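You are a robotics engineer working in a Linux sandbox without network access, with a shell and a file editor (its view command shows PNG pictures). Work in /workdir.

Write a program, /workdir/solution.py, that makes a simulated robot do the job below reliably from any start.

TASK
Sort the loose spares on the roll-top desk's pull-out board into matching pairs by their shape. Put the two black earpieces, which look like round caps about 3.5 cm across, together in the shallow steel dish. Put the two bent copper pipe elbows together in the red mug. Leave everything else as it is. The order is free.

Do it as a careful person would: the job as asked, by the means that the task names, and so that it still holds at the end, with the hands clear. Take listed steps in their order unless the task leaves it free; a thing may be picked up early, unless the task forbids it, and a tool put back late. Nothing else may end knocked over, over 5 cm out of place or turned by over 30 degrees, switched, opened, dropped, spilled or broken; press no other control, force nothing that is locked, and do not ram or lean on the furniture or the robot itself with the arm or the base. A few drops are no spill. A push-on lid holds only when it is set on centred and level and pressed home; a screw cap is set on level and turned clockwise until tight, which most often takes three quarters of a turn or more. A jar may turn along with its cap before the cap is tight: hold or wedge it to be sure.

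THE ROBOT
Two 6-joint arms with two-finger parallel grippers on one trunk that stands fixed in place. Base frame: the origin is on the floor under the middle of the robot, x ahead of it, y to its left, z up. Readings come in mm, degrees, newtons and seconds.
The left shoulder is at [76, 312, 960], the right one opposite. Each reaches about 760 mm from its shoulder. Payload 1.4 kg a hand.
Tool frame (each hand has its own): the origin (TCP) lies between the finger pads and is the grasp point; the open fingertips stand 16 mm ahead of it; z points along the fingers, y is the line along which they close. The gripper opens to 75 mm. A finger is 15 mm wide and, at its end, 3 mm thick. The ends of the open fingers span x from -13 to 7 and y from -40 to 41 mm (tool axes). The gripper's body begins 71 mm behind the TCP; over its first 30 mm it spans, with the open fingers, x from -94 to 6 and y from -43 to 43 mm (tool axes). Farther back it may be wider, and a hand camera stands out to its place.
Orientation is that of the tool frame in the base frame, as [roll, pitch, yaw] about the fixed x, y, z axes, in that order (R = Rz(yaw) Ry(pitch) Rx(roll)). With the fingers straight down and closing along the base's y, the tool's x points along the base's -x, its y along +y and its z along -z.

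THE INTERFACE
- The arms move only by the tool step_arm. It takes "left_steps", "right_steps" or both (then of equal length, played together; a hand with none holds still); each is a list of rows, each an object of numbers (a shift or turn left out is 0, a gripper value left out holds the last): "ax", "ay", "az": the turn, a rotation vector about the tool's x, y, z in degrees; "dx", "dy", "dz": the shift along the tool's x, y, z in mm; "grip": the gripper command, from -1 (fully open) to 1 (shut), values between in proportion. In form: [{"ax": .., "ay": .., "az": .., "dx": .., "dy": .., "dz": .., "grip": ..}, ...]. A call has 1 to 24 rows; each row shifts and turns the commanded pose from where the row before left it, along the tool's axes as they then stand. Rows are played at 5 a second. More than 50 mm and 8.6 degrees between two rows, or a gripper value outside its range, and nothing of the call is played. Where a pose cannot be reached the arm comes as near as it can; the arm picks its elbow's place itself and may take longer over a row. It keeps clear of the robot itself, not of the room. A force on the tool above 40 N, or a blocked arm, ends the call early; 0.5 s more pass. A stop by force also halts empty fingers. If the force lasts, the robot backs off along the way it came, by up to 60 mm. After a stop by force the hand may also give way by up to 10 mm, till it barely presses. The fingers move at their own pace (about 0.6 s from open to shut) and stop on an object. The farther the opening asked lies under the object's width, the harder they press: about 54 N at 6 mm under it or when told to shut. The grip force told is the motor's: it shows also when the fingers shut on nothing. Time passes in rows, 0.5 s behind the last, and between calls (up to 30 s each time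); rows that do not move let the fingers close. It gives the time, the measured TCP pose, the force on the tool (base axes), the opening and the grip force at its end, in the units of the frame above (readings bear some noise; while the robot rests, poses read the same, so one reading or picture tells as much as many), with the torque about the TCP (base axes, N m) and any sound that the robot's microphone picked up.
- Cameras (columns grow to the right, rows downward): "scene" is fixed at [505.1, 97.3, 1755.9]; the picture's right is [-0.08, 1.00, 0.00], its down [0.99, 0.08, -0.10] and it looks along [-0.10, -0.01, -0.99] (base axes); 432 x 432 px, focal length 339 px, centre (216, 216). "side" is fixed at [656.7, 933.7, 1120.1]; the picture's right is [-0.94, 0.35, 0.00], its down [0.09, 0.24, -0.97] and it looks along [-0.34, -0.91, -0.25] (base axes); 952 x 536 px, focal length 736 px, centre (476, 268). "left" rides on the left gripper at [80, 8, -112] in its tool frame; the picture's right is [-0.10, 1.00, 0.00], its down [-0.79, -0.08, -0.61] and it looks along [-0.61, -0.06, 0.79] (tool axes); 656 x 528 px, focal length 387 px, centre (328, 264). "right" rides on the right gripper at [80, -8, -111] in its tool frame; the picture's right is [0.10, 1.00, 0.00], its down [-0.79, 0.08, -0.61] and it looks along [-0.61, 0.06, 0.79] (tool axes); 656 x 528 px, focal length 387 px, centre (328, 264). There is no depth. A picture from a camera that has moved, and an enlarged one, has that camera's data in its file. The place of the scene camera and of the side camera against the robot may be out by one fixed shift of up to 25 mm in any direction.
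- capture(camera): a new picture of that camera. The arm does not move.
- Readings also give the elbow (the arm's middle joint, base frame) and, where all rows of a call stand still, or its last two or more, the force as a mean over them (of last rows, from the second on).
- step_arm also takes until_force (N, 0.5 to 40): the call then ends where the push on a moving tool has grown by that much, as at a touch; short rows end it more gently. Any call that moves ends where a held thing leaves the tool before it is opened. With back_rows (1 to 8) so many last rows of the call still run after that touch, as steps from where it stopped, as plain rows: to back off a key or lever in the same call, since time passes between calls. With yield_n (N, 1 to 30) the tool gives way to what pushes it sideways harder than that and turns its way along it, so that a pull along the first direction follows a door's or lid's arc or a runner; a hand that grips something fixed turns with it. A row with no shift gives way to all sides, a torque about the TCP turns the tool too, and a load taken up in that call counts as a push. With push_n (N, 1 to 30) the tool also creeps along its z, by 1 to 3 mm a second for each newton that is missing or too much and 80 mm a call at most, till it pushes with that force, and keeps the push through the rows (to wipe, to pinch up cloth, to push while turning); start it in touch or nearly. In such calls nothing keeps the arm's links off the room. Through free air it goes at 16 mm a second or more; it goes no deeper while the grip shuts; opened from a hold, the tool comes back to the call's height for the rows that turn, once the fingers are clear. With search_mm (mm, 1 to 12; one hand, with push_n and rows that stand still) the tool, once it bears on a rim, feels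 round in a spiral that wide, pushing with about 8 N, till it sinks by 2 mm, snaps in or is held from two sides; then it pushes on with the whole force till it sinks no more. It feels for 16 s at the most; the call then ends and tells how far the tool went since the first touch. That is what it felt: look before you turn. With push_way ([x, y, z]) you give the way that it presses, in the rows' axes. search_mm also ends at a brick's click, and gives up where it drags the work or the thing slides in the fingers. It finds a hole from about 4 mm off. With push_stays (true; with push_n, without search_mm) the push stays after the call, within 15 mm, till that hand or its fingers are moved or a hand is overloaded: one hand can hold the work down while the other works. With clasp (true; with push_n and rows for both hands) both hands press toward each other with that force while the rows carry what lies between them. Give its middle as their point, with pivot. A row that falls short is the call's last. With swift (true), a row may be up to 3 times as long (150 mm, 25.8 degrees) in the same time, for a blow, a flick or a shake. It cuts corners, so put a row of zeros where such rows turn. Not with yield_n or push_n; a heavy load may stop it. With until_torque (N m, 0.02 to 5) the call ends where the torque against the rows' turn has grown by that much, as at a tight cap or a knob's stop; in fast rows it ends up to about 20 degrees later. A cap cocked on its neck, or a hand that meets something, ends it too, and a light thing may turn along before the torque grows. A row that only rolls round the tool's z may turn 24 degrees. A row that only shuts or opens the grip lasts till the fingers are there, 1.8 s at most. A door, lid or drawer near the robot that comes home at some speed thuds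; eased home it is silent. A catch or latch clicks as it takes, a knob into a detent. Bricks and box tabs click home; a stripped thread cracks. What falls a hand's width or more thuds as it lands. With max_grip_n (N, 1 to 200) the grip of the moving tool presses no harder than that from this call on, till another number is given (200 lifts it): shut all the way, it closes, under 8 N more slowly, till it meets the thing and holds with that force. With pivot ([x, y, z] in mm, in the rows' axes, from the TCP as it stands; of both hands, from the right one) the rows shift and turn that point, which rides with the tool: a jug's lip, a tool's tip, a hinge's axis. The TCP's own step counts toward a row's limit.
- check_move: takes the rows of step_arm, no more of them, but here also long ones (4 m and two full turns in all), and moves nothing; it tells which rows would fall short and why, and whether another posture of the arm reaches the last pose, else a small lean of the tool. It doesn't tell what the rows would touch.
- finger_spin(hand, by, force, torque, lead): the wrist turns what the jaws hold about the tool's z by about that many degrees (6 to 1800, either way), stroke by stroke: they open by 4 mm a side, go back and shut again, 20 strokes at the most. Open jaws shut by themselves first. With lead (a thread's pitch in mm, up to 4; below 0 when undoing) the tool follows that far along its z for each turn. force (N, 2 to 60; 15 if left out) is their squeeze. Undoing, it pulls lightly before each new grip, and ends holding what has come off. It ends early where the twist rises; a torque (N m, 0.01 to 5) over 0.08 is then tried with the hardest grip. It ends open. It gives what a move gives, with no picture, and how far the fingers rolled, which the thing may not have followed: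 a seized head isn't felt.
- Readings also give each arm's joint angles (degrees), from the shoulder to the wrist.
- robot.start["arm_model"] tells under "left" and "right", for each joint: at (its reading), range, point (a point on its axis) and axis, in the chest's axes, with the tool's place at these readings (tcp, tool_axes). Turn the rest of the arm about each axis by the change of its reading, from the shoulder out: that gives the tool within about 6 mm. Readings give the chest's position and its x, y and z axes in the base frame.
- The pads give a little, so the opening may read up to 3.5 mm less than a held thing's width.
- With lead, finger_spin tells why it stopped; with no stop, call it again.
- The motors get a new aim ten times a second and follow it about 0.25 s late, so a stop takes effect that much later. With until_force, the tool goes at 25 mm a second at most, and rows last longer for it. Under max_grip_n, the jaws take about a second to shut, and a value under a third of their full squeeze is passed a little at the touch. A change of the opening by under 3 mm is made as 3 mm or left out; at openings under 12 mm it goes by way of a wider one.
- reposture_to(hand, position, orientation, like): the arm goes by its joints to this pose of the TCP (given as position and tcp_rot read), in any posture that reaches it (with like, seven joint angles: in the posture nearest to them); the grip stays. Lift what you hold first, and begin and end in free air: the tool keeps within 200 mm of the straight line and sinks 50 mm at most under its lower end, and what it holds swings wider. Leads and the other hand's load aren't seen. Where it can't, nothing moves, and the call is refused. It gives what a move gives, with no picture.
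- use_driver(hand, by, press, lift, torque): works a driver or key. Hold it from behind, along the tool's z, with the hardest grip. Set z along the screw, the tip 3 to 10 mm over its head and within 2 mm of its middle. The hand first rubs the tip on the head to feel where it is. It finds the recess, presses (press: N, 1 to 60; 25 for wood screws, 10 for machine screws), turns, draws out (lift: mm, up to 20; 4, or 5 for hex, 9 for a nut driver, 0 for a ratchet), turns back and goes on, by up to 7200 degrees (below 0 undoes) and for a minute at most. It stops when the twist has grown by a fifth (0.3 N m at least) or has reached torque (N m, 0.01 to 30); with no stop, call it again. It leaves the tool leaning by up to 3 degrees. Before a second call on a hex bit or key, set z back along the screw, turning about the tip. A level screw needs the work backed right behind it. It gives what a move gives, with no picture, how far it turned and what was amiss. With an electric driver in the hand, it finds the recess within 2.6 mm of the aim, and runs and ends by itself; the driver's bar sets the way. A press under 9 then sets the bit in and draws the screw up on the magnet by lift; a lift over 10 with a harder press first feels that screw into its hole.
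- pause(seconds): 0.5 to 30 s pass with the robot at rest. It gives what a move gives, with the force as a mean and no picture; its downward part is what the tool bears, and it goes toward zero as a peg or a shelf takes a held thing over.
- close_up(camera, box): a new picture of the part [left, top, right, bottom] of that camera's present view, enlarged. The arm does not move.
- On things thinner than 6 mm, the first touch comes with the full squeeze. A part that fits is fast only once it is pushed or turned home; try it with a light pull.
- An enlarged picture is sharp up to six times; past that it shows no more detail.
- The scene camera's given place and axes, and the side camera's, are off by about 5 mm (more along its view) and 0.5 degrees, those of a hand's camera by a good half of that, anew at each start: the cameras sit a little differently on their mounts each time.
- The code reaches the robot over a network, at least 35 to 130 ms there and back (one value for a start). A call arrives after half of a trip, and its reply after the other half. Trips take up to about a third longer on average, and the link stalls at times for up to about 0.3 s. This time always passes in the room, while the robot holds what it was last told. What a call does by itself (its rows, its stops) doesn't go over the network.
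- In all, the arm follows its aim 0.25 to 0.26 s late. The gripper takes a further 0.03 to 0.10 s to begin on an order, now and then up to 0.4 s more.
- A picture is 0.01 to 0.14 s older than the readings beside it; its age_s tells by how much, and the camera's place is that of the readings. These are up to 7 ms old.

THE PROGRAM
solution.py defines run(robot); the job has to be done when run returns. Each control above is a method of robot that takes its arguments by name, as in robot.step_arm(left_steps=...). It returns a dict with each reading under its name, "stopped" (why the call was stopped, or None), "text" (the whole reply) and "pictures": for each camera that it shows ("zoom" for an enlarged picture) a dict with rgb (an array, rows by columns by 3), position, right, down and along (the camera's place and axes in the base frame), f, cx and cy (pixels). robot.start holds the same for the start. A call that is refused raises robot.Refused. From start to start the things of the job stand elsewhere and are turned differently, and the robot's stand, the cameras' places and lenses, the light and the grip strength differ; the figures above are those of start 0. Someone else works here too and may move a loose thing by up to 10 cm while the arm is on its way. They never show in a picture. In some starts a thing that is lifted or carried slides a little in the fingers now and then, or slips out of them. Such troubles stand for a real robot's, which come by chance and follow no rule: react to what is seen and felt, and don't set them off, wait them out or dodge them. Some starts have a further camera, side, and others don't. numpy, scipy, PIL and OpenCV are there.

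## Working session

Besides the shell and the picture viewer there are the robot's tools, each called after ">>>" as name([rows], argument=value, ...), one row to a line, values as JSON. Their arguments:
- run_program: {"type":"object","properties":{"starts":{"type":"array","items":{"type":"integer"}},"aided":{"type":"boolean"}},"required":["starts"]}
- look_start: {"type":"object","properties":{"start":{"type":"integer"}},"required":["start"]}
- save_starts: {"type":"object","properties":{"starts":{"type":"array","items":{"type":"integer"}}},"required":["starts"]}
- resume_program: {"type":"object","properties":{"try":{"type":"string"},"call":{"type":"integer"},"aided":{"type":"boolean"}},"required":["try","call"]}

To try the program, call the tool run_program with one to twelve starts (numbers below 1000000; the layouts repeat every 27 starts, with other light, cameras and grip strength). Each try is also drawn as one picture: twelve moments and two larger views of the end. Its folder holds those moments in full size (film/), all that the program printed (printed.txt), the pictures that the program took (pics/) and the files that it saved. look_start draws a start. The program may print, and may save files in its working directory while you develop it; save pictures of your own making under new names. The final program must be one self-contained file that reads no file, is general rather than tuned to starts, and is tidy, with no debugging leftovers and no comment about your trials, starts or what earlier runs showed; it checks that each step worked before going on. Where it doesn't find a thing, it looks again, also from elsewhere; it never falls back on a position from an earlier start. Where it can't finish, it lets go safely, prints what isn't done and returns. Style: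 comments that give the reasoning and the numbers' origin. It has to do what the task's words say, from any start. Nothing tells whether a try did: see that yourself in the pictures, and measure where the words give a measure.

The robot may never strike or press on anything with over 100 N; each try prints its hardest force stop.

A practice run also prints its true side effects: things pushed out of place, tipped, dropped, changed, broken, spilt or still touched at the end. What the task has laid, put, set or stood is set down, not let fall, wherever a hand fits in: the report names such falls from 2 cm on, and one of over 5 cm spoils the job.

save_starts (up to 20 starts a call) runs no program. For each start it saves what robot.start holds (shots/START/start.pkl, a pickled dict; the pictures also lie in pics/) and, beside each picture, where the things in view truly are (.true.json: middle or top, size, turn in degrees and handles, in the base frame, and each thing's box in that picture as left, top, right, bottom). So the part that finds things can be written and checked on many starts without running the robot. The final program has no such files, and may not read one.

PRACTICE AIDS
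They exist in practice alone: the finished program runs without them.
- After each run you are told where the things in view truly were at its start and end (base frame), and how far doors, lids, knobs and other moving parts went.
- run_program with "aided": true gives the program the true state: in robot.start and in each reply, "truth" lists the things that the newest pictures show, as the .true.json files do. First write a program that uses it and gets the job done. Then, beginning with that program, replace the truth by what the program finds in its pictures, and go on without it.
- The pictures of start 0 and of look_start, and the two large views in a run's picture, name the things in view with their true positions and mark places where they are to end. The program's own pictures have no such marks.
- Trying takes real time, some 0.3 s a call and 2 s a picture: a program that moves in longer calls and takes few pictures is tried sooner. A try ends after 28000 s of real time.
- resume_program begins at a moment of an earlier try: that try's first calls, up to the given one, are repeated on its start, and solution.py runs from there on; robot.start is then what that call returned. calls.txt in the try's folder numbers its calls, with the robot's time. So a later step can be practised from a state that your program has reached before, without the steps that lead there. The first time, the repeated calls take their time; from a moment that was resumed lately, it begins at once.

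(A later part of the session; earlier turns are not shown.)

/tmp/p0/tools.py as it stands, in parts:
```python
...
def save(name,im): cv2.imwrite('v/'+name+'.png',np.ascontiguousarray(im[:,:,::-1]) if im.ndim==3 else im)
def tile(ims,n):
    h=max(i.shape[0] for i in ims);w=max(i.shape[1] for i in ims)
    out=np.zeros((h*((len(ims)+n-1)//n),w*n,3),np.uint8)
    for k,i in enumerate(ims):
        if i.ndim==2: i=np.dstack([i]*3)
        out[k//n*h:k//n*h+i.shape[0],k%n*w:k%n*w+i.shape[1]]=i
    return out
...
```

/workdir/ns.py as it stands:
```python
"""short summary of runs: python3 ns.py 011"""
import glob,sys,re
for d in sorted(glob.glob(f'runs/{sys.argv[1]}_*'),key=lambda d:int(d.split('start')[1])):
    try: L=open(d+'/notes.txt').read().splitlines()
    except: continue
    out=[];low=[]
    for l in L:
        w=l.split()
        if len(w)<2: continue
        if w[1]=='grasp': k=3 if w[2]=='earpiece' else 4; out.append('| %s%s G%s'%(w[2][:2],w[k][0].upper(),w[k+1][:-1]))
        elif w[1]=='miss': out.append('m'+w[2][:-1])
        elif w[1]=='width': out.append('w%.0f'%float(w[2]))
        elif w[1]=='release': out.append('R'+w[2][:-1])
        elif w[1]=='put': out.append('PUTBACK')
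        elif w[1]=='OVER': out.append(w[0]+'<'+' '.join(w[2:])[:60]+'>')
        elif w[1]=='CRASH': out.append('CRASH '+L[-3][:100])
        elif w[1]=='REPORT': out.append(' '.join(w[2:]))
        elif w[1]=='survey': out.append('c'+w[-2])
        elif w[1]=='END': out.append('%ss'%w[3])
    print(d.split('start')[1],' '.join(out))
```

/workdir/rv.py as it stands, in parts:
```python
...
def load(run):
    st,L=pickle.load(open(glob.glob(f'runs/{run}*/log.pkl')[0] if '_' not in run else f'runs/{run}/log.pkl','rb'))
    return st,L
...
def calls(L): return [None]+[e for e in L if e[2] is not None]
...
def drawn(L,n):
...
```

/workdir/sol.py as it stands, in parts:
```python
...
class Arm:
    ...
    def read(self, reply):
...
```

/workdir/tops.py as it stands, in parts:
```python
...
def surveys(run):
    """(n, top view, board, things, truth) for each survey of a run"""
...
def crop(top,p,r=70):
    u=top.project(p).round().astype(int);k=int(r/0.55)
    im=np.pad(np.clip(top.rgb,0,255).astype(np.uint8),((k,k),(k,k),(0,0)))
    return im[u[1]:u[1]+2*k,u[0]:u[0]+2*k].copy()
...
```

>>> run_program(starts=[13,15,16,19,23,25,34,36,40,42,50,52], aided=true)

```text
start 13: the program ran to its end; ended at 286 s after 147 calls; force stops 0; side effects: none; picture: runs/014_start13/film.png
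truly, at the start (base frame, mm): earpiece middle [646.0, 120.0, 750.0], turned -150.0 degrees; steel parts dish middle [525.0, -18.0, 759.0], turned 180.0 degrees; earpiece middle [635.0, 77.0, 751.0], turned -150.0 degrees; copper elbow middle [438.0, 109.0, 744.0], turned 28.0 degrees; mug middle [481.0, -170.0, 784.0], turned 177.0 degrees; copper elbow middle [622.0, -194.0, 744.0], turned -128.0 degrees; case opener middle [560.0, 117.0, 747.0], turned 155.0 degrees; work mat middle [570.0, 5.0, 736.0], turned -179.0 degrees; wristwatch middle [638.0, 206.0, 741.0], turned -140.0 degrees
truly, at the end (base frame, mm): earpiece middle [522.0, -42.0, 764.0], turned 165.0 degrees; steel parts dish middle [526.0, -18.0, 759.0], turned 180.0 degrees; earpiece middle [538.0, 9.0, 765.0], turned -84.0 degrees; copper elbow middle [498.0, -185.0, 752.0], turned 135.0 degrees; mug middle [482.0, -170.0, 784.0], turned 177.0 degrees; copper elbow middle [504.0, -163.0, 773.0], turned 158.0 degrees; black desk chair backrest middle [207.0, 605.0, 742.0], turned to -0.0 degrees (shut 0.0, open 18.0)
truly, parts that move: black desk chair backrest turns from 0 (shut) to 18 (open) degrees: -0 at the start, -0 to -0 on the way, -0 at the end; roll-top desk right writing board slides from 0 (shut) to 320 (open) mm: 300 at the start, 299.6 to 300 on the way, 299.6 at the end
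Done: earpieces in the dish, elbows in the mug.

start 15: the program ran to its end; ended at 378 s after 155 calls; force stops 0; side effects: none; picture: runs/014_start15/film.png
truly, at the start (base frame, mm): earpiece middle [647.0, 170.0, 750.0], turned -150.0 degrees; steel parts dish middle [525.0, 32.0, 759.0], turned 180.0 degrees; earpiece middle [635.0, 127.0, 751.0], turned -150.0 degrees; copper elbow middle [521.0, 231.0, 744.0], turned 74.0 degrees; mug middle [495.0, -130.0, 783.0], turned -90.0 degrees; copper elbow middle [587.0, -156.0, 744.0], turned -99.0 degrees; case opener middle [560.0, 167.0, 747.0], turned 155.0 degrees; work mat middle [570.0, 55.0, 736.0], turned -179.0 degrees
truly, at the end (base frame, mm): earpiece middle [531.0, 60.0, 764.0], turned -90.0 degrees; steel parts dish middle [525.0, 32.0, 759.0], turned 180.0 degrees; earpiece middle [536.0, 2.0, 765.0], turned -136.0 degrees; copper elbow middle [493.0, 129.0, 757.0], turned -104.0 degrees; mug middle [495.0, -130.0, 783.0], turned -90.0 degrees; copper elbow middle [491.0, -114.0, 753.0], turned 163.0 degrees; black desk chair backrest middle [207.0, 655.0, 742.0], turned to -0.0 degrees (shut 0.0, open 18.0)
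truly, parts that move: black desk chair backrest turns from 0 (shut) to 18 (open) degrees: -0 at the start, -0 to -0 on the way, -0 at the end; roll-top desk right writing board slides from 0 (shut) to 320 (open) mm: 300 at the start, 300 to 300 on the way, 300 at the end; roll-top desk right top drawer slides from 0 (shut) to 400 (open) mm: 0 at the start, 0 to 0 on the way, 0 at the end
Trying again: the copper elbow slipped out.
Not done: one copper elbow is seen neither in the red mug nor on the board.

start 16: the program ran to its end; ended at 310 s after 158 calls; force stops 2, the hardest at 40 N; side effects: none; picture: runs/014_start16/film.png
truly, at the start (base frame, mm): earpiece middle [646.0, 120.0, 750.0], turned -150.0 degrees; steel parts dish middle [525.0, -17.0, 759.0], turned 180.0 degrees; earpiece middle [635.0, 77.0, 751.0], turned -150.0 degrees; copper elbow middle [421.0, 198.0, 744.0], turned -176.0 degrees; mug middle [495.0, -179.0, 783.0], turned -90.0 degrees; copper elbow middle [621.0, -203.0, 744.0], turned -141.0 degrees; case opener middle [560.0, 117.0, 747.0], turned 155.0 degrees; work mat middle [570.0, 5.0, 736.0], turned -179.0 degrees; wristwatch middle [638.0, 207.0, 741.0], turned -140.0 degrees
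truly, at the end (base frame, mm): earpiece middle [510.0, -39.0, 764.0], turned -177.0 degrees; steel parts dish middle [526.0, -18.0, 759.0], turned 180.0 degrees; earpiece middle [555.0, -14.0, 765.0], turned -117.0 degrees; copper elbow middle [489.0, -161.0, 753.0], turned 148.0 degrees; mug middle [495.0, -180.0, 783.0], turned -90.0 degrees; copper elbow middle [495.0, -175.0, 776.0], turned -22.0 degrees; black desk chair backrest middle [207.0, 605.0, 742.0], turned to -0.0 degrees (shut 0.0, open 18.0)
truly, parts that move: black desk chair backrest turns from 0 (shut) to 18 (open) degrees: -0 at the start, -0 to -0 on the way, -0 at the end; roll-top desk right writing board slides from 0 (shut) to 320 (open) mm: 300 at the start, 299.8 to 300 on the way, 299.8 at the end
Trying again: stopped in row 2 (right hand): the force on the tool passed its limit at 40 N (the readings are from after the stop); the commanded pose is now the measured one.
Done: earpieces in the dish, elbows in the mug.

start 19: the program ran to its end; ended at 295 s after 148 calls; force stops 0; side effects: none; picture: runs/014_start19/film.png
truly, at the start (base frame, mm): earpiece middle [646.0, 170.0, 750.0], turned -150.0 degrees; steel parts dish middle [525.0, 33.0, 759.0], turned 180.0 degrees; earpiece middle [635.0, 127.0, 751.0], turned -150.0 degrees; copper elbow middle [529.0, 228.0, 744.0], turned 73.0 degrees; mug middle [495.0, -129.0, 783.0], turned -90.0 degrees; copper elbow middle [578.0, -113.0, 744.0], turned 180.0 degrees; black desk chair backrest middle [207.0, 655.0, 742.0], turned to -0.0 degrees (shut 0.0, open 18.0)
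truly, at the end (base frame, mm): earpiece middle [537.0, 6.0, 764.0], turned 171.0 degrees; steel parts dish middle [525.0, 32.0, 759.0], turned 180.0 degrees; earpiece middle [515.0, 52.0, 765.0], turned -140.0 degrees; copper elbow middle [500.0, -111.0, 753.0], turned 121.0 degrees; mug middle [495.0, -130.0, 783.0], turned -90.0 degrees; copper elbow middle [491.0, -124.0, 780.0], turned -46.0 degrees; black desk chair backrest middle [207.0, 655.0, 742.0], turned to -0.0 degrees (shut 0.0, open 18.0)
truly, parts that move: black desk chair backrest turns from 0 (shut) to 18 (open) degrees: -0 at the start, -0 to -0 on the way, -0 at the end; roll-top desk right writing board slides from 0 (shut) to 320 (open) mm: 300 at the start, 299.9 to 300 on the way, 300 at the end; roll-top desk right top drawer slides from 0 (shut) to 400 (open) mm: 0 at the start, 0 to 0 on the way, 0 at the end
Trying again: the copper elbow is not where it was.
Done: earpieces in the dish, elbows in the mug.

start 23: the program ran to its end; ended at 281 s after 140 calls; force stops 0; side effects: none; picture: runs/014_start23/film.png
truly, at the start (base frame, mm): earpiece middle [647.0, 170.0, 750.0], turned -150.0 degrees; steel parts dish middle [525.0, 32.0, 759.0], turned 180.0 degrees; earpiece middle [635.0, 127.0, 751.0], turned -150.0 degrees; copper elbow middle [536.0, 229.0, 744.0], turned 70.0 degrees; mug middle [471.0, -96.0, 785.0], turned 180.0 degrees; copper elbow middle [598.0, -150.0, 744.0], turned 71.0 degrees; case opener middle [560.0, 167.0, 747.0], turned 155.0 degrees; work mat middle [570.0, 55.0, 736.0], turned -179.0 degrees
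truly, at the end (base frame, mm): earpiece middle [510.0, 11.0, 764.0], turned 149.0 degrees; steel parts dish middle [526.0, 32.0, 759.0], turned -180.0 degrees; earpiece middle [547.0, 48.0, 765.0], turned -150.0 degrees; copper elbow middle [499.0, -107.0, 753.0], turned 165.0 degrees; mug middle [471.0, -97.0, 785.0], turned 180.0 degrees; copper elbow middle [485.0, -90.0, 773.0], turned -149.0 degrees
truly, parts that move: roll-top desk right writing board slides from 0 (shut) to 320 (open) mm: 300 at the start, 299.9 to 300 on the way, 299.9 at the end; roll-top desk right top drawer slides from 0 (shut) to 400 (open) mm: 0 at the start, 0 to 0 on the way, 0 at the end
Done: earpieces in the dish, elbows in the mug.

start 25: the program ran to its end; ended at 291 s after 145 calls; force stops 0; side effects: none; picture: runs/014_start25/film.png
truly, at the start (base frame, mm): earpiece middle [646.0, 170.0, 750.0], turned -150.0 degrees; steel parts dish middle [525.0, 33.0, 759.0], turned 180.0 degrees; earpiece middle [635.0, 127.0, 751.0], turned -150.0 degrees; copper elbow middle [490.0, 245.0, 744.0], turned -39.0 degrees; mug middle [465.0, -124.0, 783.0], turned -87.0 degrees; copper elbow middle [631.0, -136.0, 744.0], turned -60.0 degrees; case opener middle [560.0, 167.0, 747.0], turned 155.0 degrees; work mat middle [570.0, 55.0, 736.0], turned -179.0 degrees
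truly, at the end (base frame, mm): earpiece middle [505.0, 13.0, 764.0], turned 172.0 degrees; steel parts dish middle [526.0, 32.0, 759.0], turned 180.0 degrees; earpiece middle [555.0, 39.0, 765.0], turned -153.0 degrees; copper elbow middle [457.0, -116.0, 763.0], turned -122.0 degrees; mug middle [465.0, -124.0, 783.0], turned -87.0 degrees; copper elbow middle [474.0, -93.0, 770.0], turned -88.0 degrees; black desk chair backrest middle [207.0, 655.0, 742.0], turned to -0.0 degrees (shut 0.0, open 18.0)
truly, parts that move: black desk chair backrest turns from 0 (shut) to 18 (open) degrees: -0 at the start, -0 to -0 on the way, -0 at the end; roll-top desk right writing board slides from 0 (shut) to 320 (open) mm: 300 at the start, 300 to 300 on the way, 300 at the end
Trying again: the copper elbow is not where it was.
Done: earpieces in the dish, elbows in the mug.

start 34: the program ran to its end; ended at 274 s after 136 calls; force stops 0; side effects: none; picture: runs/014_start34/film.png
truly, at the start (base frame, mm): earpiece middle [697.0, 170.0, 750.0], turned -150.0 degrees; steel parts dish middle [575.0, 32.0, 759.0], turned 180.0 degrees; earpiece middle [685.0, 127.0, 751.0], turned -150.0 degrees; copper elbow middle [498.0, 238.0, 744.0], turned 53.0 degrees; mug middle [545.0, -130.0, 783.0], turned -90.0 degrees; copper elbow middle [695.0, -111.0, 744.0], turned -45.0 degrees; case opener middle [610.0, 167.0, 747.0], turned 155.0 degrees
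truly, at the end (base frame, mm): earpiece middle [551.0, 19.0, 764.0], turned 177.0 degrees; steel parts dish middle [576.0, 32.0, 759.0], turned 180.0 degrees; earpiece middle [602.0, 38.0, 765.0], turned -72.0 degrees; copper elbow middle [547.0, -114.0, 753.0], turned 125.0 degrees; mug middle [545.0, -130.0, 783.0], turned -90.0 degrees; copper elbow middle [538.0, -128.0, 780.0], turned -15.0 degrees; black desk chair backrest middle [257.0, 655.0, 742.0], turned to -0.0 degrees (shut 0.0, open 18.0)
truly, parts that move: black desk chair backrest turns from 0 (shut) to 18 (open) degrees: -0 at the start, -0 to -0 on the way, -0 at the end; roll-top desk right writing board slides from 0 (shut) to 320 (open) mm: 300 at the start, 299.8 to 300 on the way, 299.8 at the end
Trying again: the copper elbow has slid in the fingers.
Done: earpieces in the dish, elbows in the mug.

start 36: the program ran to its end; ended at 280 s after 132 calls; force stops 0; side effects: none; picture: runs/014_start36/film.png
truly, at the start (base frame, mm): earpiece middle [697.0, 270.0, 750.0], turned -150.0 degrees; steel parts dish middle [575.0, 132.0, 759.0], turned 180.0 degrees; earpiece middle [685.0, 227.0, 751.0], turned -150.0 degrees; copper elbow middle [556.0, 347.0, 744.0], turned -83.0 degrees; mug middle [521.0, -4.0, 785.0], turned -177.0 degrees; copper elbow middle [695.0, -24.0, 744.0], turned -38.0 degrees; case opener middle [610.0, 267.0, 747.0], turned 155.0 degrees; work mat middle [620.0, 155.0, 736.0], turned -179.0 degrees
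truly, at the end (base frame, mm): earpiece middle [595.0, 147.0, 764.0], turned -132.0 degrees; steel parts dish middle [576.0, 132.0, 759.0], turned 180.0 degrees; earpiece middle [578.0, 105.0, 765.0], turned -138.0 degrees; copper elbow middle [546.0, -3.0, 753.0], turned 147.0 degrees; mug middle [521.0, -4.0, 785.0], turned -177.0 degrees; copper elbow middle [529.0, 3.0, 782.0], turned 10.0 degrees
truly, parts that move: roll-top desk right writing board slides from 0 (shut) to 320 (open) mm: 300 at the start, 299.9 to 300 on the way, 299.9 at the end
Done: earpieces in the dish, elbows in the mug.

start 40: the program ran to its end; ended at 277 s after 132 calls; force stops 0; side effects: none; picture: runs/014_start40/film.png
truly, at the start (base frame, mm): earpiece middle [646.0, 120.0, 750.0], turned -150.0 degrees; steel parts dish middle [525.0, -18.0, 759.0], turned 180.0 degrees; earpiece middle [635.0, 77.0, 751.0], turned -150.0 degrees; copper elbow middle [438.0, 109.0, 744.0], turned 28.0 degrees; mug middle [481.0, -170.0, 784.0], turned 177.0 degrees; copper elbow middle [622.0, -194.0, 744.0], turned -128.0 degrees; black desk chair backrest middle [207.0, 605.0, 742.0], turned to -0.0 degrees (shut 0.0, open 18.0); work mat middle [570.0, 5.0, 736.0], turned -179.0 degrees
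truly, at the end (base frame, mm): earpiece middle [508.0, -39.0, 764.0], turned 175.0 degrees; steel parts dish middle [525.0, -18.0, 759.0], turned 180.0 degrees; earpiece middle [551.0, -6.0, 765.0], turned -131.0 degrees; copper elbow middle [497.0, -184.0, 762.0], turned 90.0 degrees; mug middle [481.0, -170.0, 784.0], turned 177.0 degrees; copper elbow middle [491.0, -156.0, 772.0], turned -97.0 degrees; black desk chair backrest middle [207.0, 605.0, 742.0], turned to -0.0 degrees (shut 0.0, open 18.0)
truly, parts that move: black desk chair backrest turns from 0 (shut) to 18 (open) degrees: -0 at the start, -0 to -0 on the way, -0 at the end; roll-top desk right writing board slides from 0 (shut) to 320 (open) mm: 300 at the start, 299.9 to 300 on the way, 299.9 at the end
Done: earpieces in the dish, elbows in the mug.

start 42: the program ran to its end; ended at 290 s after 132 calls; force stops 0; side effects: none; picture: runs/014_start42/film.png
truly, at the start (base frame, mm): earpiece middle [647.0, 170.0, 750.0], turned -150.0 degrees; steel parts dish middle [525.0, 32.0, 759.0], turned 180.0 degrees; earpiece middle [635.0, 127.0, 751.0], turned -150.0 degrees; copper elbow middle [521.0, 231.0, 744.0], turned 74.0 degrees; mug middle [495.0, -130.0, 783.0], turned -90.0 degrees; copper elbow middle [587.0, -156.0, 744.0], turned -99.0 degrees; case opener middle [560.0, 167.0, 747.0], turned 155.0 degrees; work mat middle [570.0, 55.0, 736.0], turned -179.0 degrees
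truly, at the end (base frame, mm): earpiece middle [508.0, 9.0, 764.0], turned 161.0 degrees; steel parts dish middle [525.0, 32.0, 759.0], turned 180.0 degrees; earpiece middle [538.0, 56.0, 765.0], turned -126.0 degrees; copper elbow middle [491.0, -110.0, 753.0], turned 161.0 degrees; mug middle [495.0, -130.0, 783.0], turned -90.0 degrees; copper elbow middle [499.0, -110.0, 781.0], turned 91.0 degrees; black desk chair backrest middle [207.0, 655.0, 742.0], turned to -0.0 degrees (shut 0.0, open 18.0)
truly, parts that move: black desk chair backrest turns from 0 (shut) to 18 (open) degrees: -0 at the start, -0 to -0 on the way, -0 at the end; roll-top desk right writing board slides from 0 (shut) to 320 (open) mm: 300 at the start, 299.9 to 300 on the way, 299.9 at the end
Done: earpieces in the dish, elbows in the mug.

start 50: the program ran to its end; ended at 281 s after 137 calls; force stops 0; side effects: none; picture: runs/014_start50/film.png
truly, at the start (base frame, mm): earpiece middle [647.0, 170.0, 750.0], turned -150.0 degrees; steel parts dish middle [525.0, 32.0, 759.0], turned 180.0 degrees; earpiece middle [635.0, 127.0, 751.0], turned -150.0 degrees; copper elbow middle [536.0, 229.0, 744.0], turned 70.0 degrees; mug middle [471.0, -96.0, 785.0], turned 180.0 degrees; copper elbow middle [598.0, -150.0, 744.0], turned 71.0 degrees; case opener middle [560.0, 167.0, 747.0], turned 155.0 degrees; work mat middle [570.0, 55.0, 736.0], turned -179.0 degrees
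truly, at the end (base frame, mm): earpiece middle [538.0, 8.0, 764.0], turned 162.0 degrees; steel parts dish middle [526.0, 32.0, 759.0], turned 180.0 degrees; earpiece middle [533.0, 61.0, 765.0], turned -75.0 degrees; copper elbow middle [486.0, -102.0, 753.0], turned 94.0 degrees; mug middle [471.0, -97.0, 785.0], turned 180.0 degrees; copper elbow middle [497.0, -109.0, 771.0], turned 175.0 degrees; black desk chair backrest middle [207.0, 655.0, 742.0], turned to -0.0 degrees (shut 0.0, open 18.0)
truly, parts that move: black desk chair backrest turns from 0 (shut) to 18 (open) degrees: -0 at the start, -0 to -0 on the way, -0 at the end; roll-top desk right writing board slides from 0 (shut) to 320 (open) mm: 300 at the start, 299.8 to 300 on the way, 299.8 at the end
Done: earpieces in the dish, elbows in the mug.

start 52: the program ran to its end; ended at 293 s after 132 calls; force stops 0; side effects: none; picture: runs/014_start52/film.png
truly, at the start (base frame, mm): earpiece middle [646.0, 170.0, 750.0], turned -150.0 degrees; steel parts dish middle [525.0, 33.0, 759.0], turned 180.0 degrees; earpiece middle [635.0, 127.0, 751.0], turned -150.0 degrees; copper elbow middle [490.0, 245.0, 744.0], turned -39.0 degrees; mug middle [465.0, -124.0, 783.0], turned -87.0 degrees; copper elbow middle [631.0, -136.0, 744.0], turned -60.0 degrees; black desk chair backrest middle [207.0, 655.0, 742.0], turned to -0.0 degrees (shut 0.0, open 18.0)
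truly, at the end (base frame, mm): earpiece middle [510.0, 58.0, 764.0], turned -75.0 degrees; steel parts dish middle [526.0, 33.0, 759.0], turned 180.0 degrees; earpiece middle [549.0, 19.0, 765.0], turned -103.0 degrees; copper elbow middle [462.0, -99.0, 764.0], turned -119.0 degrees; mug middle [464.0, -124.0, 783.0], turned -87.0 degrees; copper elbow middle [468.0, -110.0, 792.0], turned -134.0 degrees; black desk chair backrest middle [207.0, 655.0, 742.0], turned to -0.0 degrees (shut 0.0, open 18.0)
truly, parts that move: black desk chair backrest turns from 0 (shut) to 18 (open) degrees: -0 at the start, -0 to -0 on the way, -0 at the end; roll-top desk right writing board slides from 0 (shut) to 320 (open) mm: 300 at the start, 299.7 to 300 on the way, 299.7 at the end
Done: earpieces in the dish, elbows in the mug.
```

```bash
cd /workdir && python3 ns.py 014; grep -v ' reg ' runs/014_start15/notes.txt | cut -c1-260
```

```text
13 c0 | coL G0.2 m2.2 w17 R1.4 m2.4 c814 | coR G0.8 m2.2 w17 R3.6 m2.1 c1203 | eaL G1.1 m2.3 w34 R0.0 m2.5 c1197 | eaL G3.3 m3.5 w34 R0.0 m2.3 c1203 [] 882s
15 c0 | coL G0.1 m2.0 w17 R2.0 [28]<the copper elbow slipped out> c0 | coR G0.8 m2.4 w17 R4.4 m2.4 c754 | eaL G0.4 m1.8 w34 R0.0 m1.2 c755 | eaL G2.9 m1.8 w34 R0.0 m1.3 c749 ['one copper elbow is seen neither in the red mug nor on the board'] 1052s
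16 c3 | coL G0.0 m1.9 w17 R1.8 m2.3 c519 | coR G0.3 [59]<stopped in row 2 (right hand): the force on the tool passed > c518 | coR G0.6 m1.2 w17 R2.6 m0.8 c1265 | eaL G1.8 m1.7 w34 R0.0 m2.2 c1270 | eaL G3.0 m2.4 w34 R0.0 m2.2 c1261 [] 936s
19 c8 | coL G0.1 [17]<the copper elbow is not where it was> c8 | coL G0.1 m1.8 w17 R1.2 m1.1 c53 | coR G0.8 m2.6 w17 R0.4 m1.1 c663 | eaL G1.2 m2.4 w35 R0.0 m5.5 c670 | eaL G3.4 m2.0 w34 R0.0 m1.0 c662 [] 890s
23 c0 | coL G0.0 m1.5 w17 R1.1 m2.1 c214 | coR G0.4 m2.0 w17 R0.6 m1.3 c282 | eaL G1.0 m3.3 w34 R0.0 m1.7 c281 | eaL G3.1 m2.5 w34 R0.0 m2.5 c284 [] 838s
25 c5 | coL G0.0 m1.0 w17 R1.7 m1.3 c533 | coR G1.2 [51]<the copper elbow is not where it was> c537 | coR G0.5 m2.1 w17 R2.5 m1.0 c711 | eaL G1.6 m2.1 w34 R0.0 m4.7 c701 | eaL G2.4 m2.0 w34 R0.0 m1.9 c698 [] 860s
34 c7 | coL G0.0 m0.8 w17 R1.6 m2.1 c628 | coR G4.2 m2.4 w38 R3.9 [60]<the copper elbow has slid in the fingers> R4.0 m0.8 c1392 | eaL G2.5 m2.7 w34 R0.0 m1.3 c1400 | eaL G2.6 m2.0 w34 R0.1 m2.0 c1396 [] 871s
36 c0 | coL G0.0 m1.0 w17 R1.4 m1.6 c753 | coR G5.4 m2.3 w38 R4.4 m1.5 c1050 | eaL G2.6 m2.8 w34 R0.0 m0.8 c1049 | eaL G4.9 m2.3 w42 R0.0 m2.4 c1049 [] 828s
40 c0 | coL G0.1 m1.1 w18 R1.5 m2.0 c431 | coR G0.9 m1.8 w18 R3.3 m1.6 c771 | eaL G1.0 m2.3 w35 R0.0 m2.3 c765 | eaL G2.4 m2.4 w33 R0.0 m1.4 c771 [] 835s
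42 c0 | coL G0.1 m1.1 w17 R1.9 m1.8 c769 | coR G0.8 m1.7 w17 R3.0 m1.5 c1029 | eaL G0.4 m1.4 w34 R0.0 m3.6 c1035 | eaL G3.7 m1.8 w32 R0.0 m1.3 c1031 [] 879s
50 c0 | coL G0.0 m2.1 w17 R1.3 m2.0 c800 | coR G0.3 m3.3 w17 R0.5 m1.5 c1264 | eaL G1.1 m2.4 w35 R0.0 m1.2 c1267 | eaL G2.5 m2.4 w34 R0.0 m1.3 c1259 [] 848s
52 c5 | coL G0.0 m0.9 w17 R1.3 m2.2 c183 | coR G1.2 m2.1 w17 R0.7 m1.7 c775 | eaL G1.6 m2.0 w35 R0.0 m1.8 c774 | eaL G4.1 m2.4 w35 R0.1 m2.1 c771 [] 889s
[10] survey steel d [531.  39. 805.] 0.97 red mug [ 500. -107.  856.] 0.96 copper  [540. 246. 769.] 0.85 copper  [ 579. -157.  769.] 0.75 earpiec [652. 177. 776.] 0.88 earpiec [641. 134. 776.] 0.87 4 copper 0 0
[15] grasp copper elbow left 0.18 6.84 [  1.9   0.9   0.3   0.1 -11.4  -1.    3.2   0.4  24. ]
[19] check copper elbow 0.90 [ 0.1 -0.5  0.1] 0.80
[21] mid 1.42
[22] check copper elbow 0.90 [-0.1 -0.4  0. ] -0.40
[23] miss 2.00 [-1.6  0.4 -0.5]
[24] width 17.40 18
[27] load 17.40 0.86 0.92 [-0.6  0.   0.5] 3.00
[27] release 2.06 [-51.1   9.4 -47.1  -1.5   0.8  20.    0. ]
[28] STOPPED stopped in row 14 (left hand): the held thing left the tool; the commanded pose is now the measured one | t: 74.4
left_position: [453.1, 56.9, 848.8]
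left_tcp_rot: [167.9, 15.4, 86.9]
left_force: [-0.8, 0.9, 0.2]
left_torque: [0.04, -0.02, 0.0]
left_width: 0.0
left_finger_force: 20.1
left_joint angles: [33.8, 35.2, 0.0, 89.1, 37.4, 83.3, -56.5]
left_elbow: [203.0, 204.1, 1176.0]
right_position: [227.9, 
[28] OVER the copper elbow slipped out
[37] new copper 0
[39] in mug 7.03
[40] survey steel d [531.  39. 805.] 0.97 red mug [ 500. -107.  856.] 0.96 copper  [ 579. -157.  769.] 0.74 earpiec [652. 177. 776.] 0.88 earpiec [641. 134. 776.] 0.86 4 copper 0 0
[40] grasp copper elbow right 0.87 6.45 [  1.5   1.    3.    0.3 -29.8   0.4   9.2   0.1  20. ]
[43] check copper elbow 0.70 [ 0.  -0.4 -0.2] 0.40
[44] mid 0.77
[45] check copper elbow 0.67 [0.3 0.2 0.2] 0.40
[49] miss 2.47 [-0.1  2.4 -1.7]
[50] width 17.40 18
[53] load 17.40 0.67 0.71 [-0.6  0.   2.2] -1.50
[53] release 4.41 [  2.1   7.3 -54.9  -2.3  -1.6  15.2   0.1]
[55] load 17.40 0.62 0.67 [-0.4  0.   1.2] 0.00
[56] mid 1.65
[57] load 17.40 0.46 0.57 [ 1.8  0.  -1. ] 6.00
[57] check red mug 0.91 [ 0.3  1.  -2.5] 0.00
[60] miss 2.42 [-0.7 -0.4 -2.3]
[71] new copper 754
[71] survey steel d [531.  39. 805.] 0.97 red mug [ 500. -107.  856.] 0.96 earpiec [652. 177. 776.] 0.88 earpiec [641. 134. 776.] 0.88 4 copper 754 1
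[71] grasp earpiece left 0.48 7.16 [  0.5  -0.9  -0.2   1.6 -29.4  -1.9   6.2   0.8  21.6]
[74] check steel dish 0.90 [0.9 0.6 0. ] 0.00
[74] check earpiece 0.80 [-0.5  0.2  1.1] 1.60
[75] mid 0.37
[76] check earpiece 0.91 [-0.5  0.6  0.5] 1.20
[78] miss 1.84 [ 0.8 -0.6 -0. ]
[79] width 34.40 35
[82] load 34.40 0.54 0.99 [-1.7 -0.  -1.6] -3.00
[82] release 0.02 [ 37.8  -0.    1.7   0.4 -28.1   0.1]
[84] load 34.40 0.99 1.00 [-0.7 -0.  -0.9] -1.50
[84] check steel dish 0.90 [-5.1  0.  -2.5] 0.00
[85] mid 1.77
[86] load 34.40 0.95 0.99 [-0.9  0.  -0.4] 0.75
[86] check steel dish 0.87 [-0.6  2.5  2.9] 0.00
[89] miss 1.20 [-1.   0.6 -0.1]
[100] survey steel d [531.  39. 805.] 0.97 red mug [ 500. -107.  856.] 0.96 earpiec [542.  10. 789.] 0.96 earpiec [653. 177. 776.] 0.88 4 copper 755 1
[100] grasp earpiece left 2.91 6.73 [  0.2  -0.2  14.4   0.5 -51.3  -3.1   8.3   0.8  17.2]
[103] check earpiece 0.94 [-0.7 -1.1 -0.1] 0.80
[104] mid 2.03
[105] check earpiece 0.98 [ 0.1 -0.2  0.1] 0.40
[106] miss 1.83 [0.3 0.6 0.2]
[107] width 33.70 35
[110] load 33.70 0.95 1.00 [ 0.4 -0.   0.1] 3.00
[110] release 0.01 [108.8   1.2  -0.    5.8  27.3   1. ]
[112] load 33.70 0.83 0.99 [-0.3 -0.  -1. ] -4.50
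[112] check steel dish 0.91 [0.3 0.1 0.3] 0.00
[114] mid 1.86
[115] load 33.70 1.00 1.00 [ 0.4 -0.  -0.5] -1.50
[115] check steel dish 0.85 [-2.  -0.3  0. ] 0.00
[118] miss 1.39 [ 1.1  0.7 -0.3]
[129] survey steel d [531.  39. 805.] 0.97 red mug [ 500. -107.  856.] 0.96 earpiec [542.  10. 789.] 0.96 earpiec [536.  67. 789.] 0.86 4 copper 749 1
[131] around [('earpiece', array([542.,  10., 789.]), 0.9606887519732118), ('earpiece', array([536.,  67., 789.]), 0.8584948525205255)]
[133] around [('earpiece', array([542.,  10., 789.]), 0.9606887519732118), ('earpiece', array([536.,  67., 789.]), 0.8584948525205255)]
[135] around [('earpiece', array([542.,  10., 789.]), 0.9606887519732118), ('earpiece', array([536.,  67., 789.]), 0.8584948525205255)]
[138] around [('earpiece', array([542.,  10., 789.]), 0.9606887519732118), ('earpiece', array([536.,  67., 789.]), 0.8584948525205255)]
[141] around [('earpiece', array([542.,  10., 789.]), 0.9606887519732118), ('earpiece', array([536.,  67., 789.]), 0.8584948525205255)]
[144] around [('earpiece', array([542.,  10., 789.]), 0.9606887519732118), ('earpiece', array([536.,  67., 789.]), 0.8584948525205255)]
[147] around [('earpiece', array([542.,  10., 789.]), 0.9606887519732118), ('earpiece', array([536.,  67., 789.]), 0.8584948525205255)]
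[150] around [('earpiece', array([542.,  10., 789.]), 0.9606887519732118), ('earpiece', array([536.,  67., 789.]), 0.8584948525205255)]
[152] around [('earpiece', array([542.,  10., 789.]), 0.9606887519732118), ('earpiece', array([536.,  67., 789.]), 0.8584948525205255)]
[154] around [('earpiece', array([542.,  10., 789.]), 0.9606887519732118), ('earpiece', array([536.,  67., 789.]), 0.8584948525205255)]
[155] REPORT ['one copper elbow is seen neither in the red mug nor on the board']
[155] END wall 1052 cpu 146
```

View /workdir/runs/014_start15/film.png

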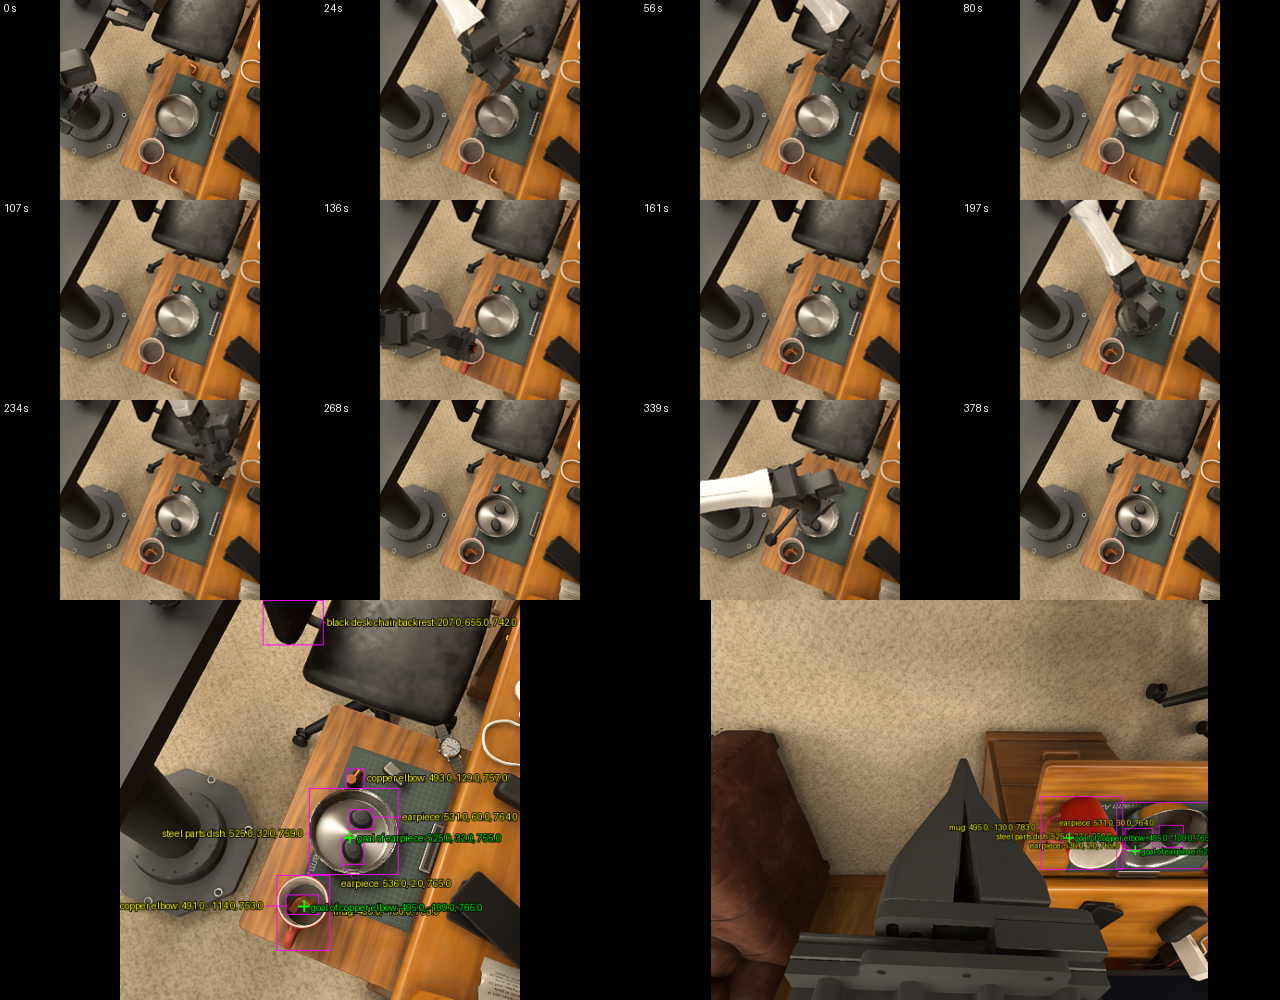

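```bash
cd /workdir && python3 - <<'EOF'
from tops import *
ims=[]
for n,top,b,T,tr in surveys('014_start15'):
    if n==40:
        ims.append(cv2.resize(crop(top,np.array([499,136,770.]),50),(470,470)));print([t for t in tr if 'elbow' in t['name']])
st,L=load('014_start15')
for n in (74,131,133,135,138):
    ims.append(drawn(L,n))
ims[0]=np.pad(ims[0],((0,0),(0,130),(0,0)))
save('a',tile(ims,3))
EOF
```

```text
Traceback (most recent call last):
  File "<stdin>", line 3, in <module>
  File "/workdir/tops.py", line 8, in surveys
    n=e[1]['n'];Z=[View(dec(list(C[i][2]['pictures'].values())[0])) for i in range(n-6,n+1)]
                            ~~~~~~~~~~~~~~~~~~~~~~~~~~~~~~~~~~^^^
IndexError: list index out of range
```

View /workdir/v/a.png

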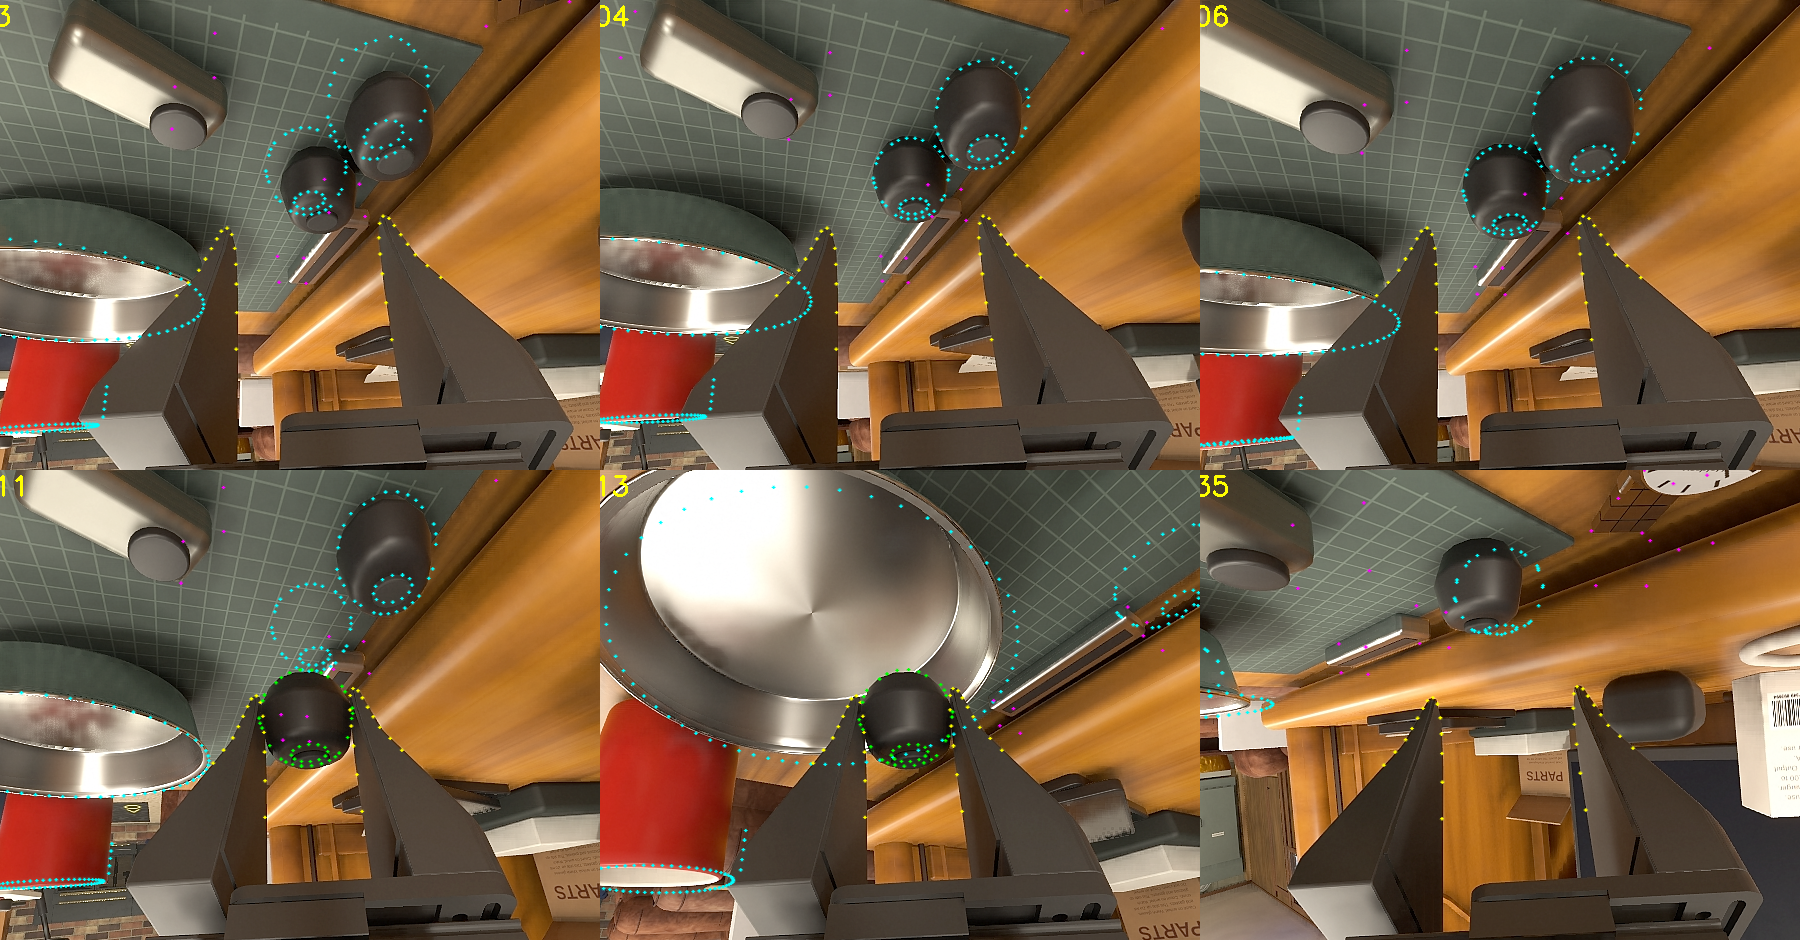

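```bash
cd /workdir && python3 - <<'EOF'
s=open('tops.py').read()
s=s.replace("n=e[1]['n'];Z=","n0=e[1]['n'];n=max(i for i in range(1,n0+1) if C[i][0]=='close_up');Z=")
open('tops.py','w').write(s)
EOF
python3 - <<'EOF'
from tops import *
ims=[]
for n,top,b,T,tr in surveys('014_start15'):
    if n==37:
        ims.append(cv2.resize(crop(top,np.array([499,136,770.]),50),(470,470)));print([t for t in tr if 'elbow' in t['name']])
st,L=load('014_start15')
for n in (74,131,133,135,138):
    ims.append(drawn(L,n))
ims[0]=np.pad(ims[0],((0,0),(0,130),(0,0)))
save('a',tile(ims,3))
EOF
```

```text
[{'name': 'copper elbow', 'centre': [493.0, 129.0, 757.0], 'size': [39.0, 39.0, 18.0], 'yaw': -104.0, 'tilt': 90, 'foot_top_z': [738.0, 777.0]}, {'name': 'copper elbow', 'centre': [587.0, -156.0, 744.0], 'size': [39.0, 39.0, 18.0], 'yaw': -99.0, 'tilt': 0, 'foot_top_z': [735.0, 753.0]}]
```

View /workdir/v/a.png

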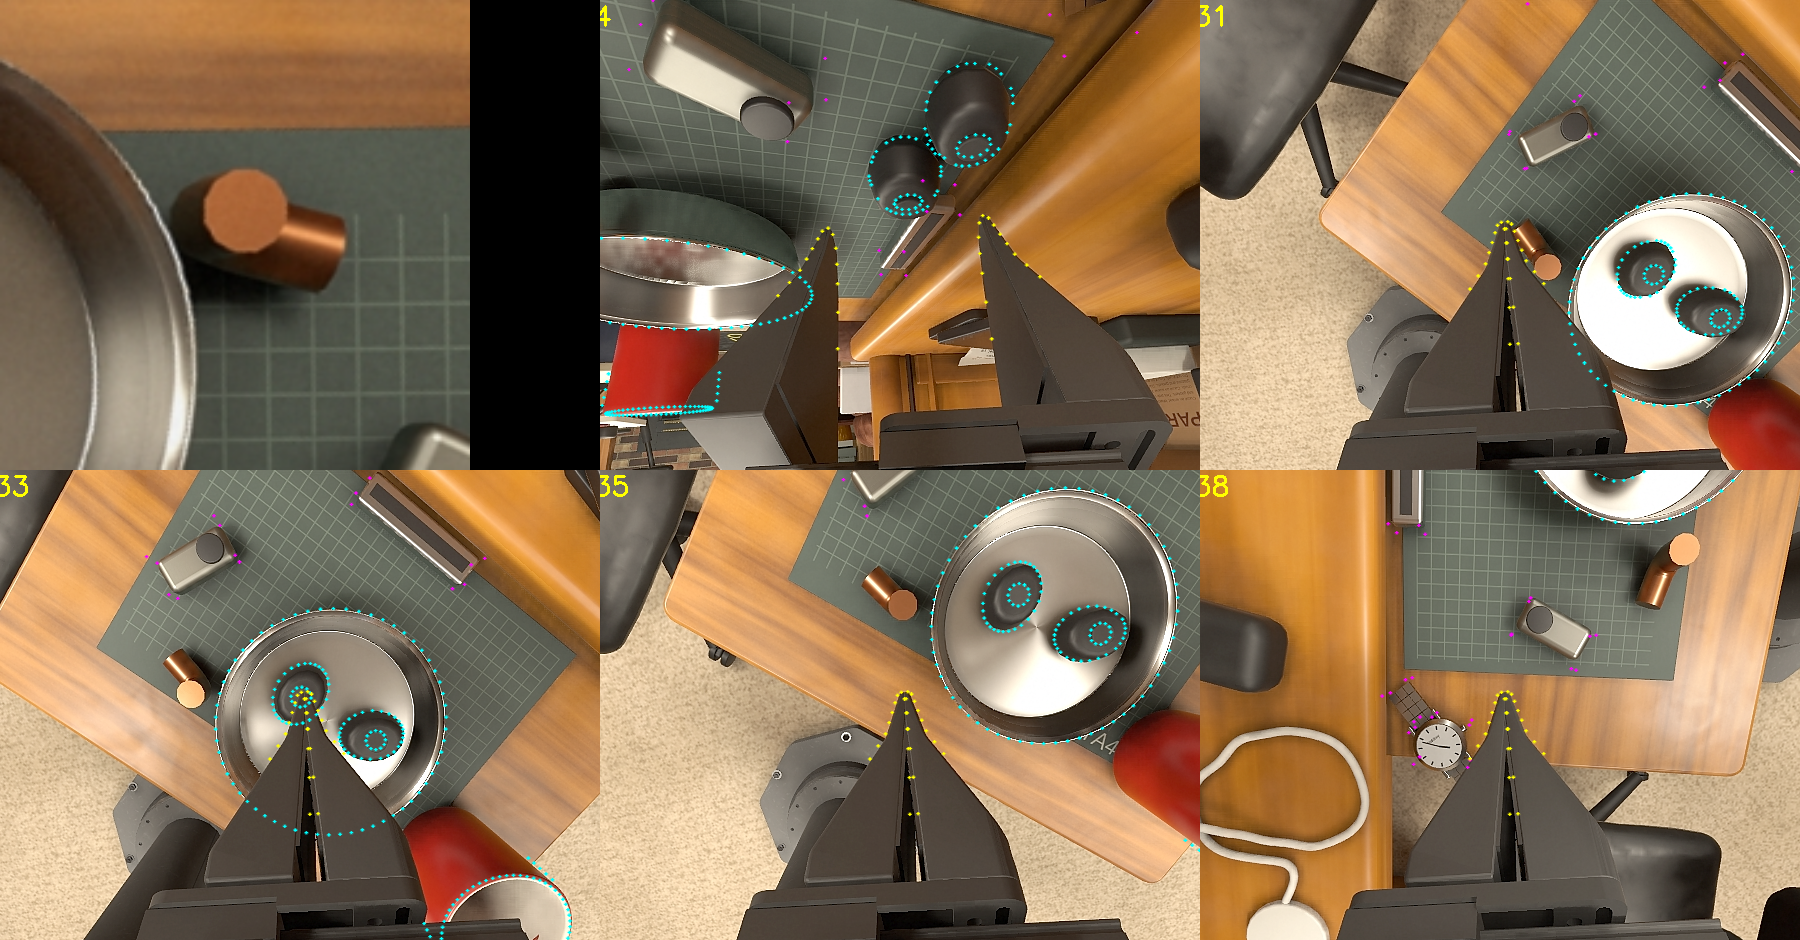

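```bash
cd /workdir && awk -F'[][]' '$2>=48 && $2<=70' runs/014_start16/notes.txt | cut -c1-200; python3 - <<'EOF'
from ft import *
st,L=load('014_start16');C=calls(L)
for n in range(50,63):
    e=C[n]
    if e[0]=='step_arm':
        h='left' if 'left_steps' in e[1] else 'right'
        print(n,h,len(e[1][h+'_steps']),np.array(e[2][h+'_position']),np.array(e[2][h+'_joint angles']),e[2][h+'_force'],e[2][h+'_width'],(e[2]['stopped'] or '')[:20])
    else: print(n,e[0],[ (t['name'],t['centre'],t['yaw']) for t in e[2].get('truth',[]) if 'elbow' in t['name']])
EOF
python3 rv.py 014_start16 $(awk -F'[][]' '$2>=50 && $2<=59 && /reg/ {print $2}' runs/014_start16/notes.txt)
```

```text
[48]   reg 0.69 [ 2.8 -4.8 -5.8 -1.8  1.6  0.2] sd [4.1 3.6 3.8 0.9 0.9 0.3]
[48] grasp copper elbow right 0.37 6.65 [  1.4   0.3  -0.4   0.1 -18.6  -0.3   7.5   0.2  23. ]
[52]   reg 0.66 [-7.8  0.2  1.8 -0.4 -0.1 -0.3] sd [3.5 3.6 3.3 0.4 0.4 0.3]
[52] check copper elbow 0.78 [ 0.   0.4 -0.2] 0.00
[55] mid 1.77
[56]   reg 0.62 [-7.2 -0.8 -1.6 -0.   0.2 -0.1] sd [1.5 1.5 1.5 0.2 0.3 0.2]
[56] check copper elbow 0.78 [ 1.  -0.2  0. ] -0.40
[57] STOPPED stopped in row 7 (right hand): the force on the tool passed its limit at 40 N (the readings are from after the stop); the commanded pose is now the measured one | t: 134.7
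[59] STOPPED stopped in row 2 (right hand): the force on the tool passed its limit at 40 N (the readings are from after the stop); the commanded pose is now the measured one | t: 136.4
[59] OVER stopped in row 2 (right hand): the force on the tool passed its limit at 40 N (the readings are from after the stop); the commanded pose is now the measured one
[68] survey steel d [520. -16. 789.] 0.97 red mug [ 490. -163.  840.] 0.91 copper  [ 592. -204.  753.] 0.87 earpiec [629.  79. 760.] 0.90 earpiec [641. 123. 760.] 0.87 4 copper 518 1
[68] grasp copper elbow right 0.60 6.48 [  0.1  -0.2  -0.3   0.6 -23.2  -2.9   1.7   1.   23.8]
50 right 24 [ 617.7 -182.6  858.8] [ 11.2  61.4   0.   40.7  52.7  81.7 -23. ] [-7.4, -0.8, -1.5] 41.0 
51 right 3 [ 616.7 -181.9  802.7] [ 11.3  67.5   0.   40.7  49.5  81.8 -22.7] [-12.8, -2.5, 0.3] 41.0 
52 capture [('copper elbow', [492.0, -162.0, 753.0], 150.0), ('copper elbow', [621.0, -203.0, 744.0], -141.0)]
53 right 6 [ 630.3 -180.8  792. ] [ 11.1  72.4   0.   33.7  50.4  81.6 -23.1] [-15.5, -3.1, 1.1] 41.0 
54 right 1 [ 622.7 -183.3  778.5] [ 11.1  73.8   0.   33.6  51.5  81.8 -23.1] [-12.6, -1.7, 1.6] 41.0 
55 right 2 [ 625.9 -183.7  777.7] [ 11.   73.9   0.   33.6  50.6  81.9 -23.2] [12.1, 2.5, -0.9] 41.0 
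56 capture [('copper elbow', [492.0, -162.0, 753.0], 150.0), ('copper elbow', [621.0, -204.0, 744.0], -142.0)]
57 right 7 [ 635.  -180.5  773.2] [ 11.1  76.2   0.   30.4  49.9  81.9 -23.2] [9.2, 1.4, -0.2] 41.0 stopped in row 7 (ri
58 right 1 [ 629.7 -182.   763. ] [ 11.1  76.8   0.   31.2  49.9  81.8 -23.2] [-6.1, -0.5, -1.1] 41.0 
59 right 5 [ 620.4 -184.2  757.2] [ 11.1  77.    0.   31.8  51.4  81.9 -23.2] [5.0, 2.0, -0.5] 41.0 stopped in row 2 (ri
60 right 24 [ 230.6 -330.  1021.4] [ -8.2 -12.7   0.  106.1  85.   89.6  -8.4] [3.9, 0.8, 3.3] 41.0 
61 reposture_to [('copper elbow', [492.0, -162.0, 753.0], 150.0), ('copper elbow', [612.0, -211.0, 744.0], -150.0)]
62 capture [('copper elbow', [492.0, -162.0, 753.0], 150.0), ('copper elbow', [612.0, -211.0, 744.0], -150.0)]
```

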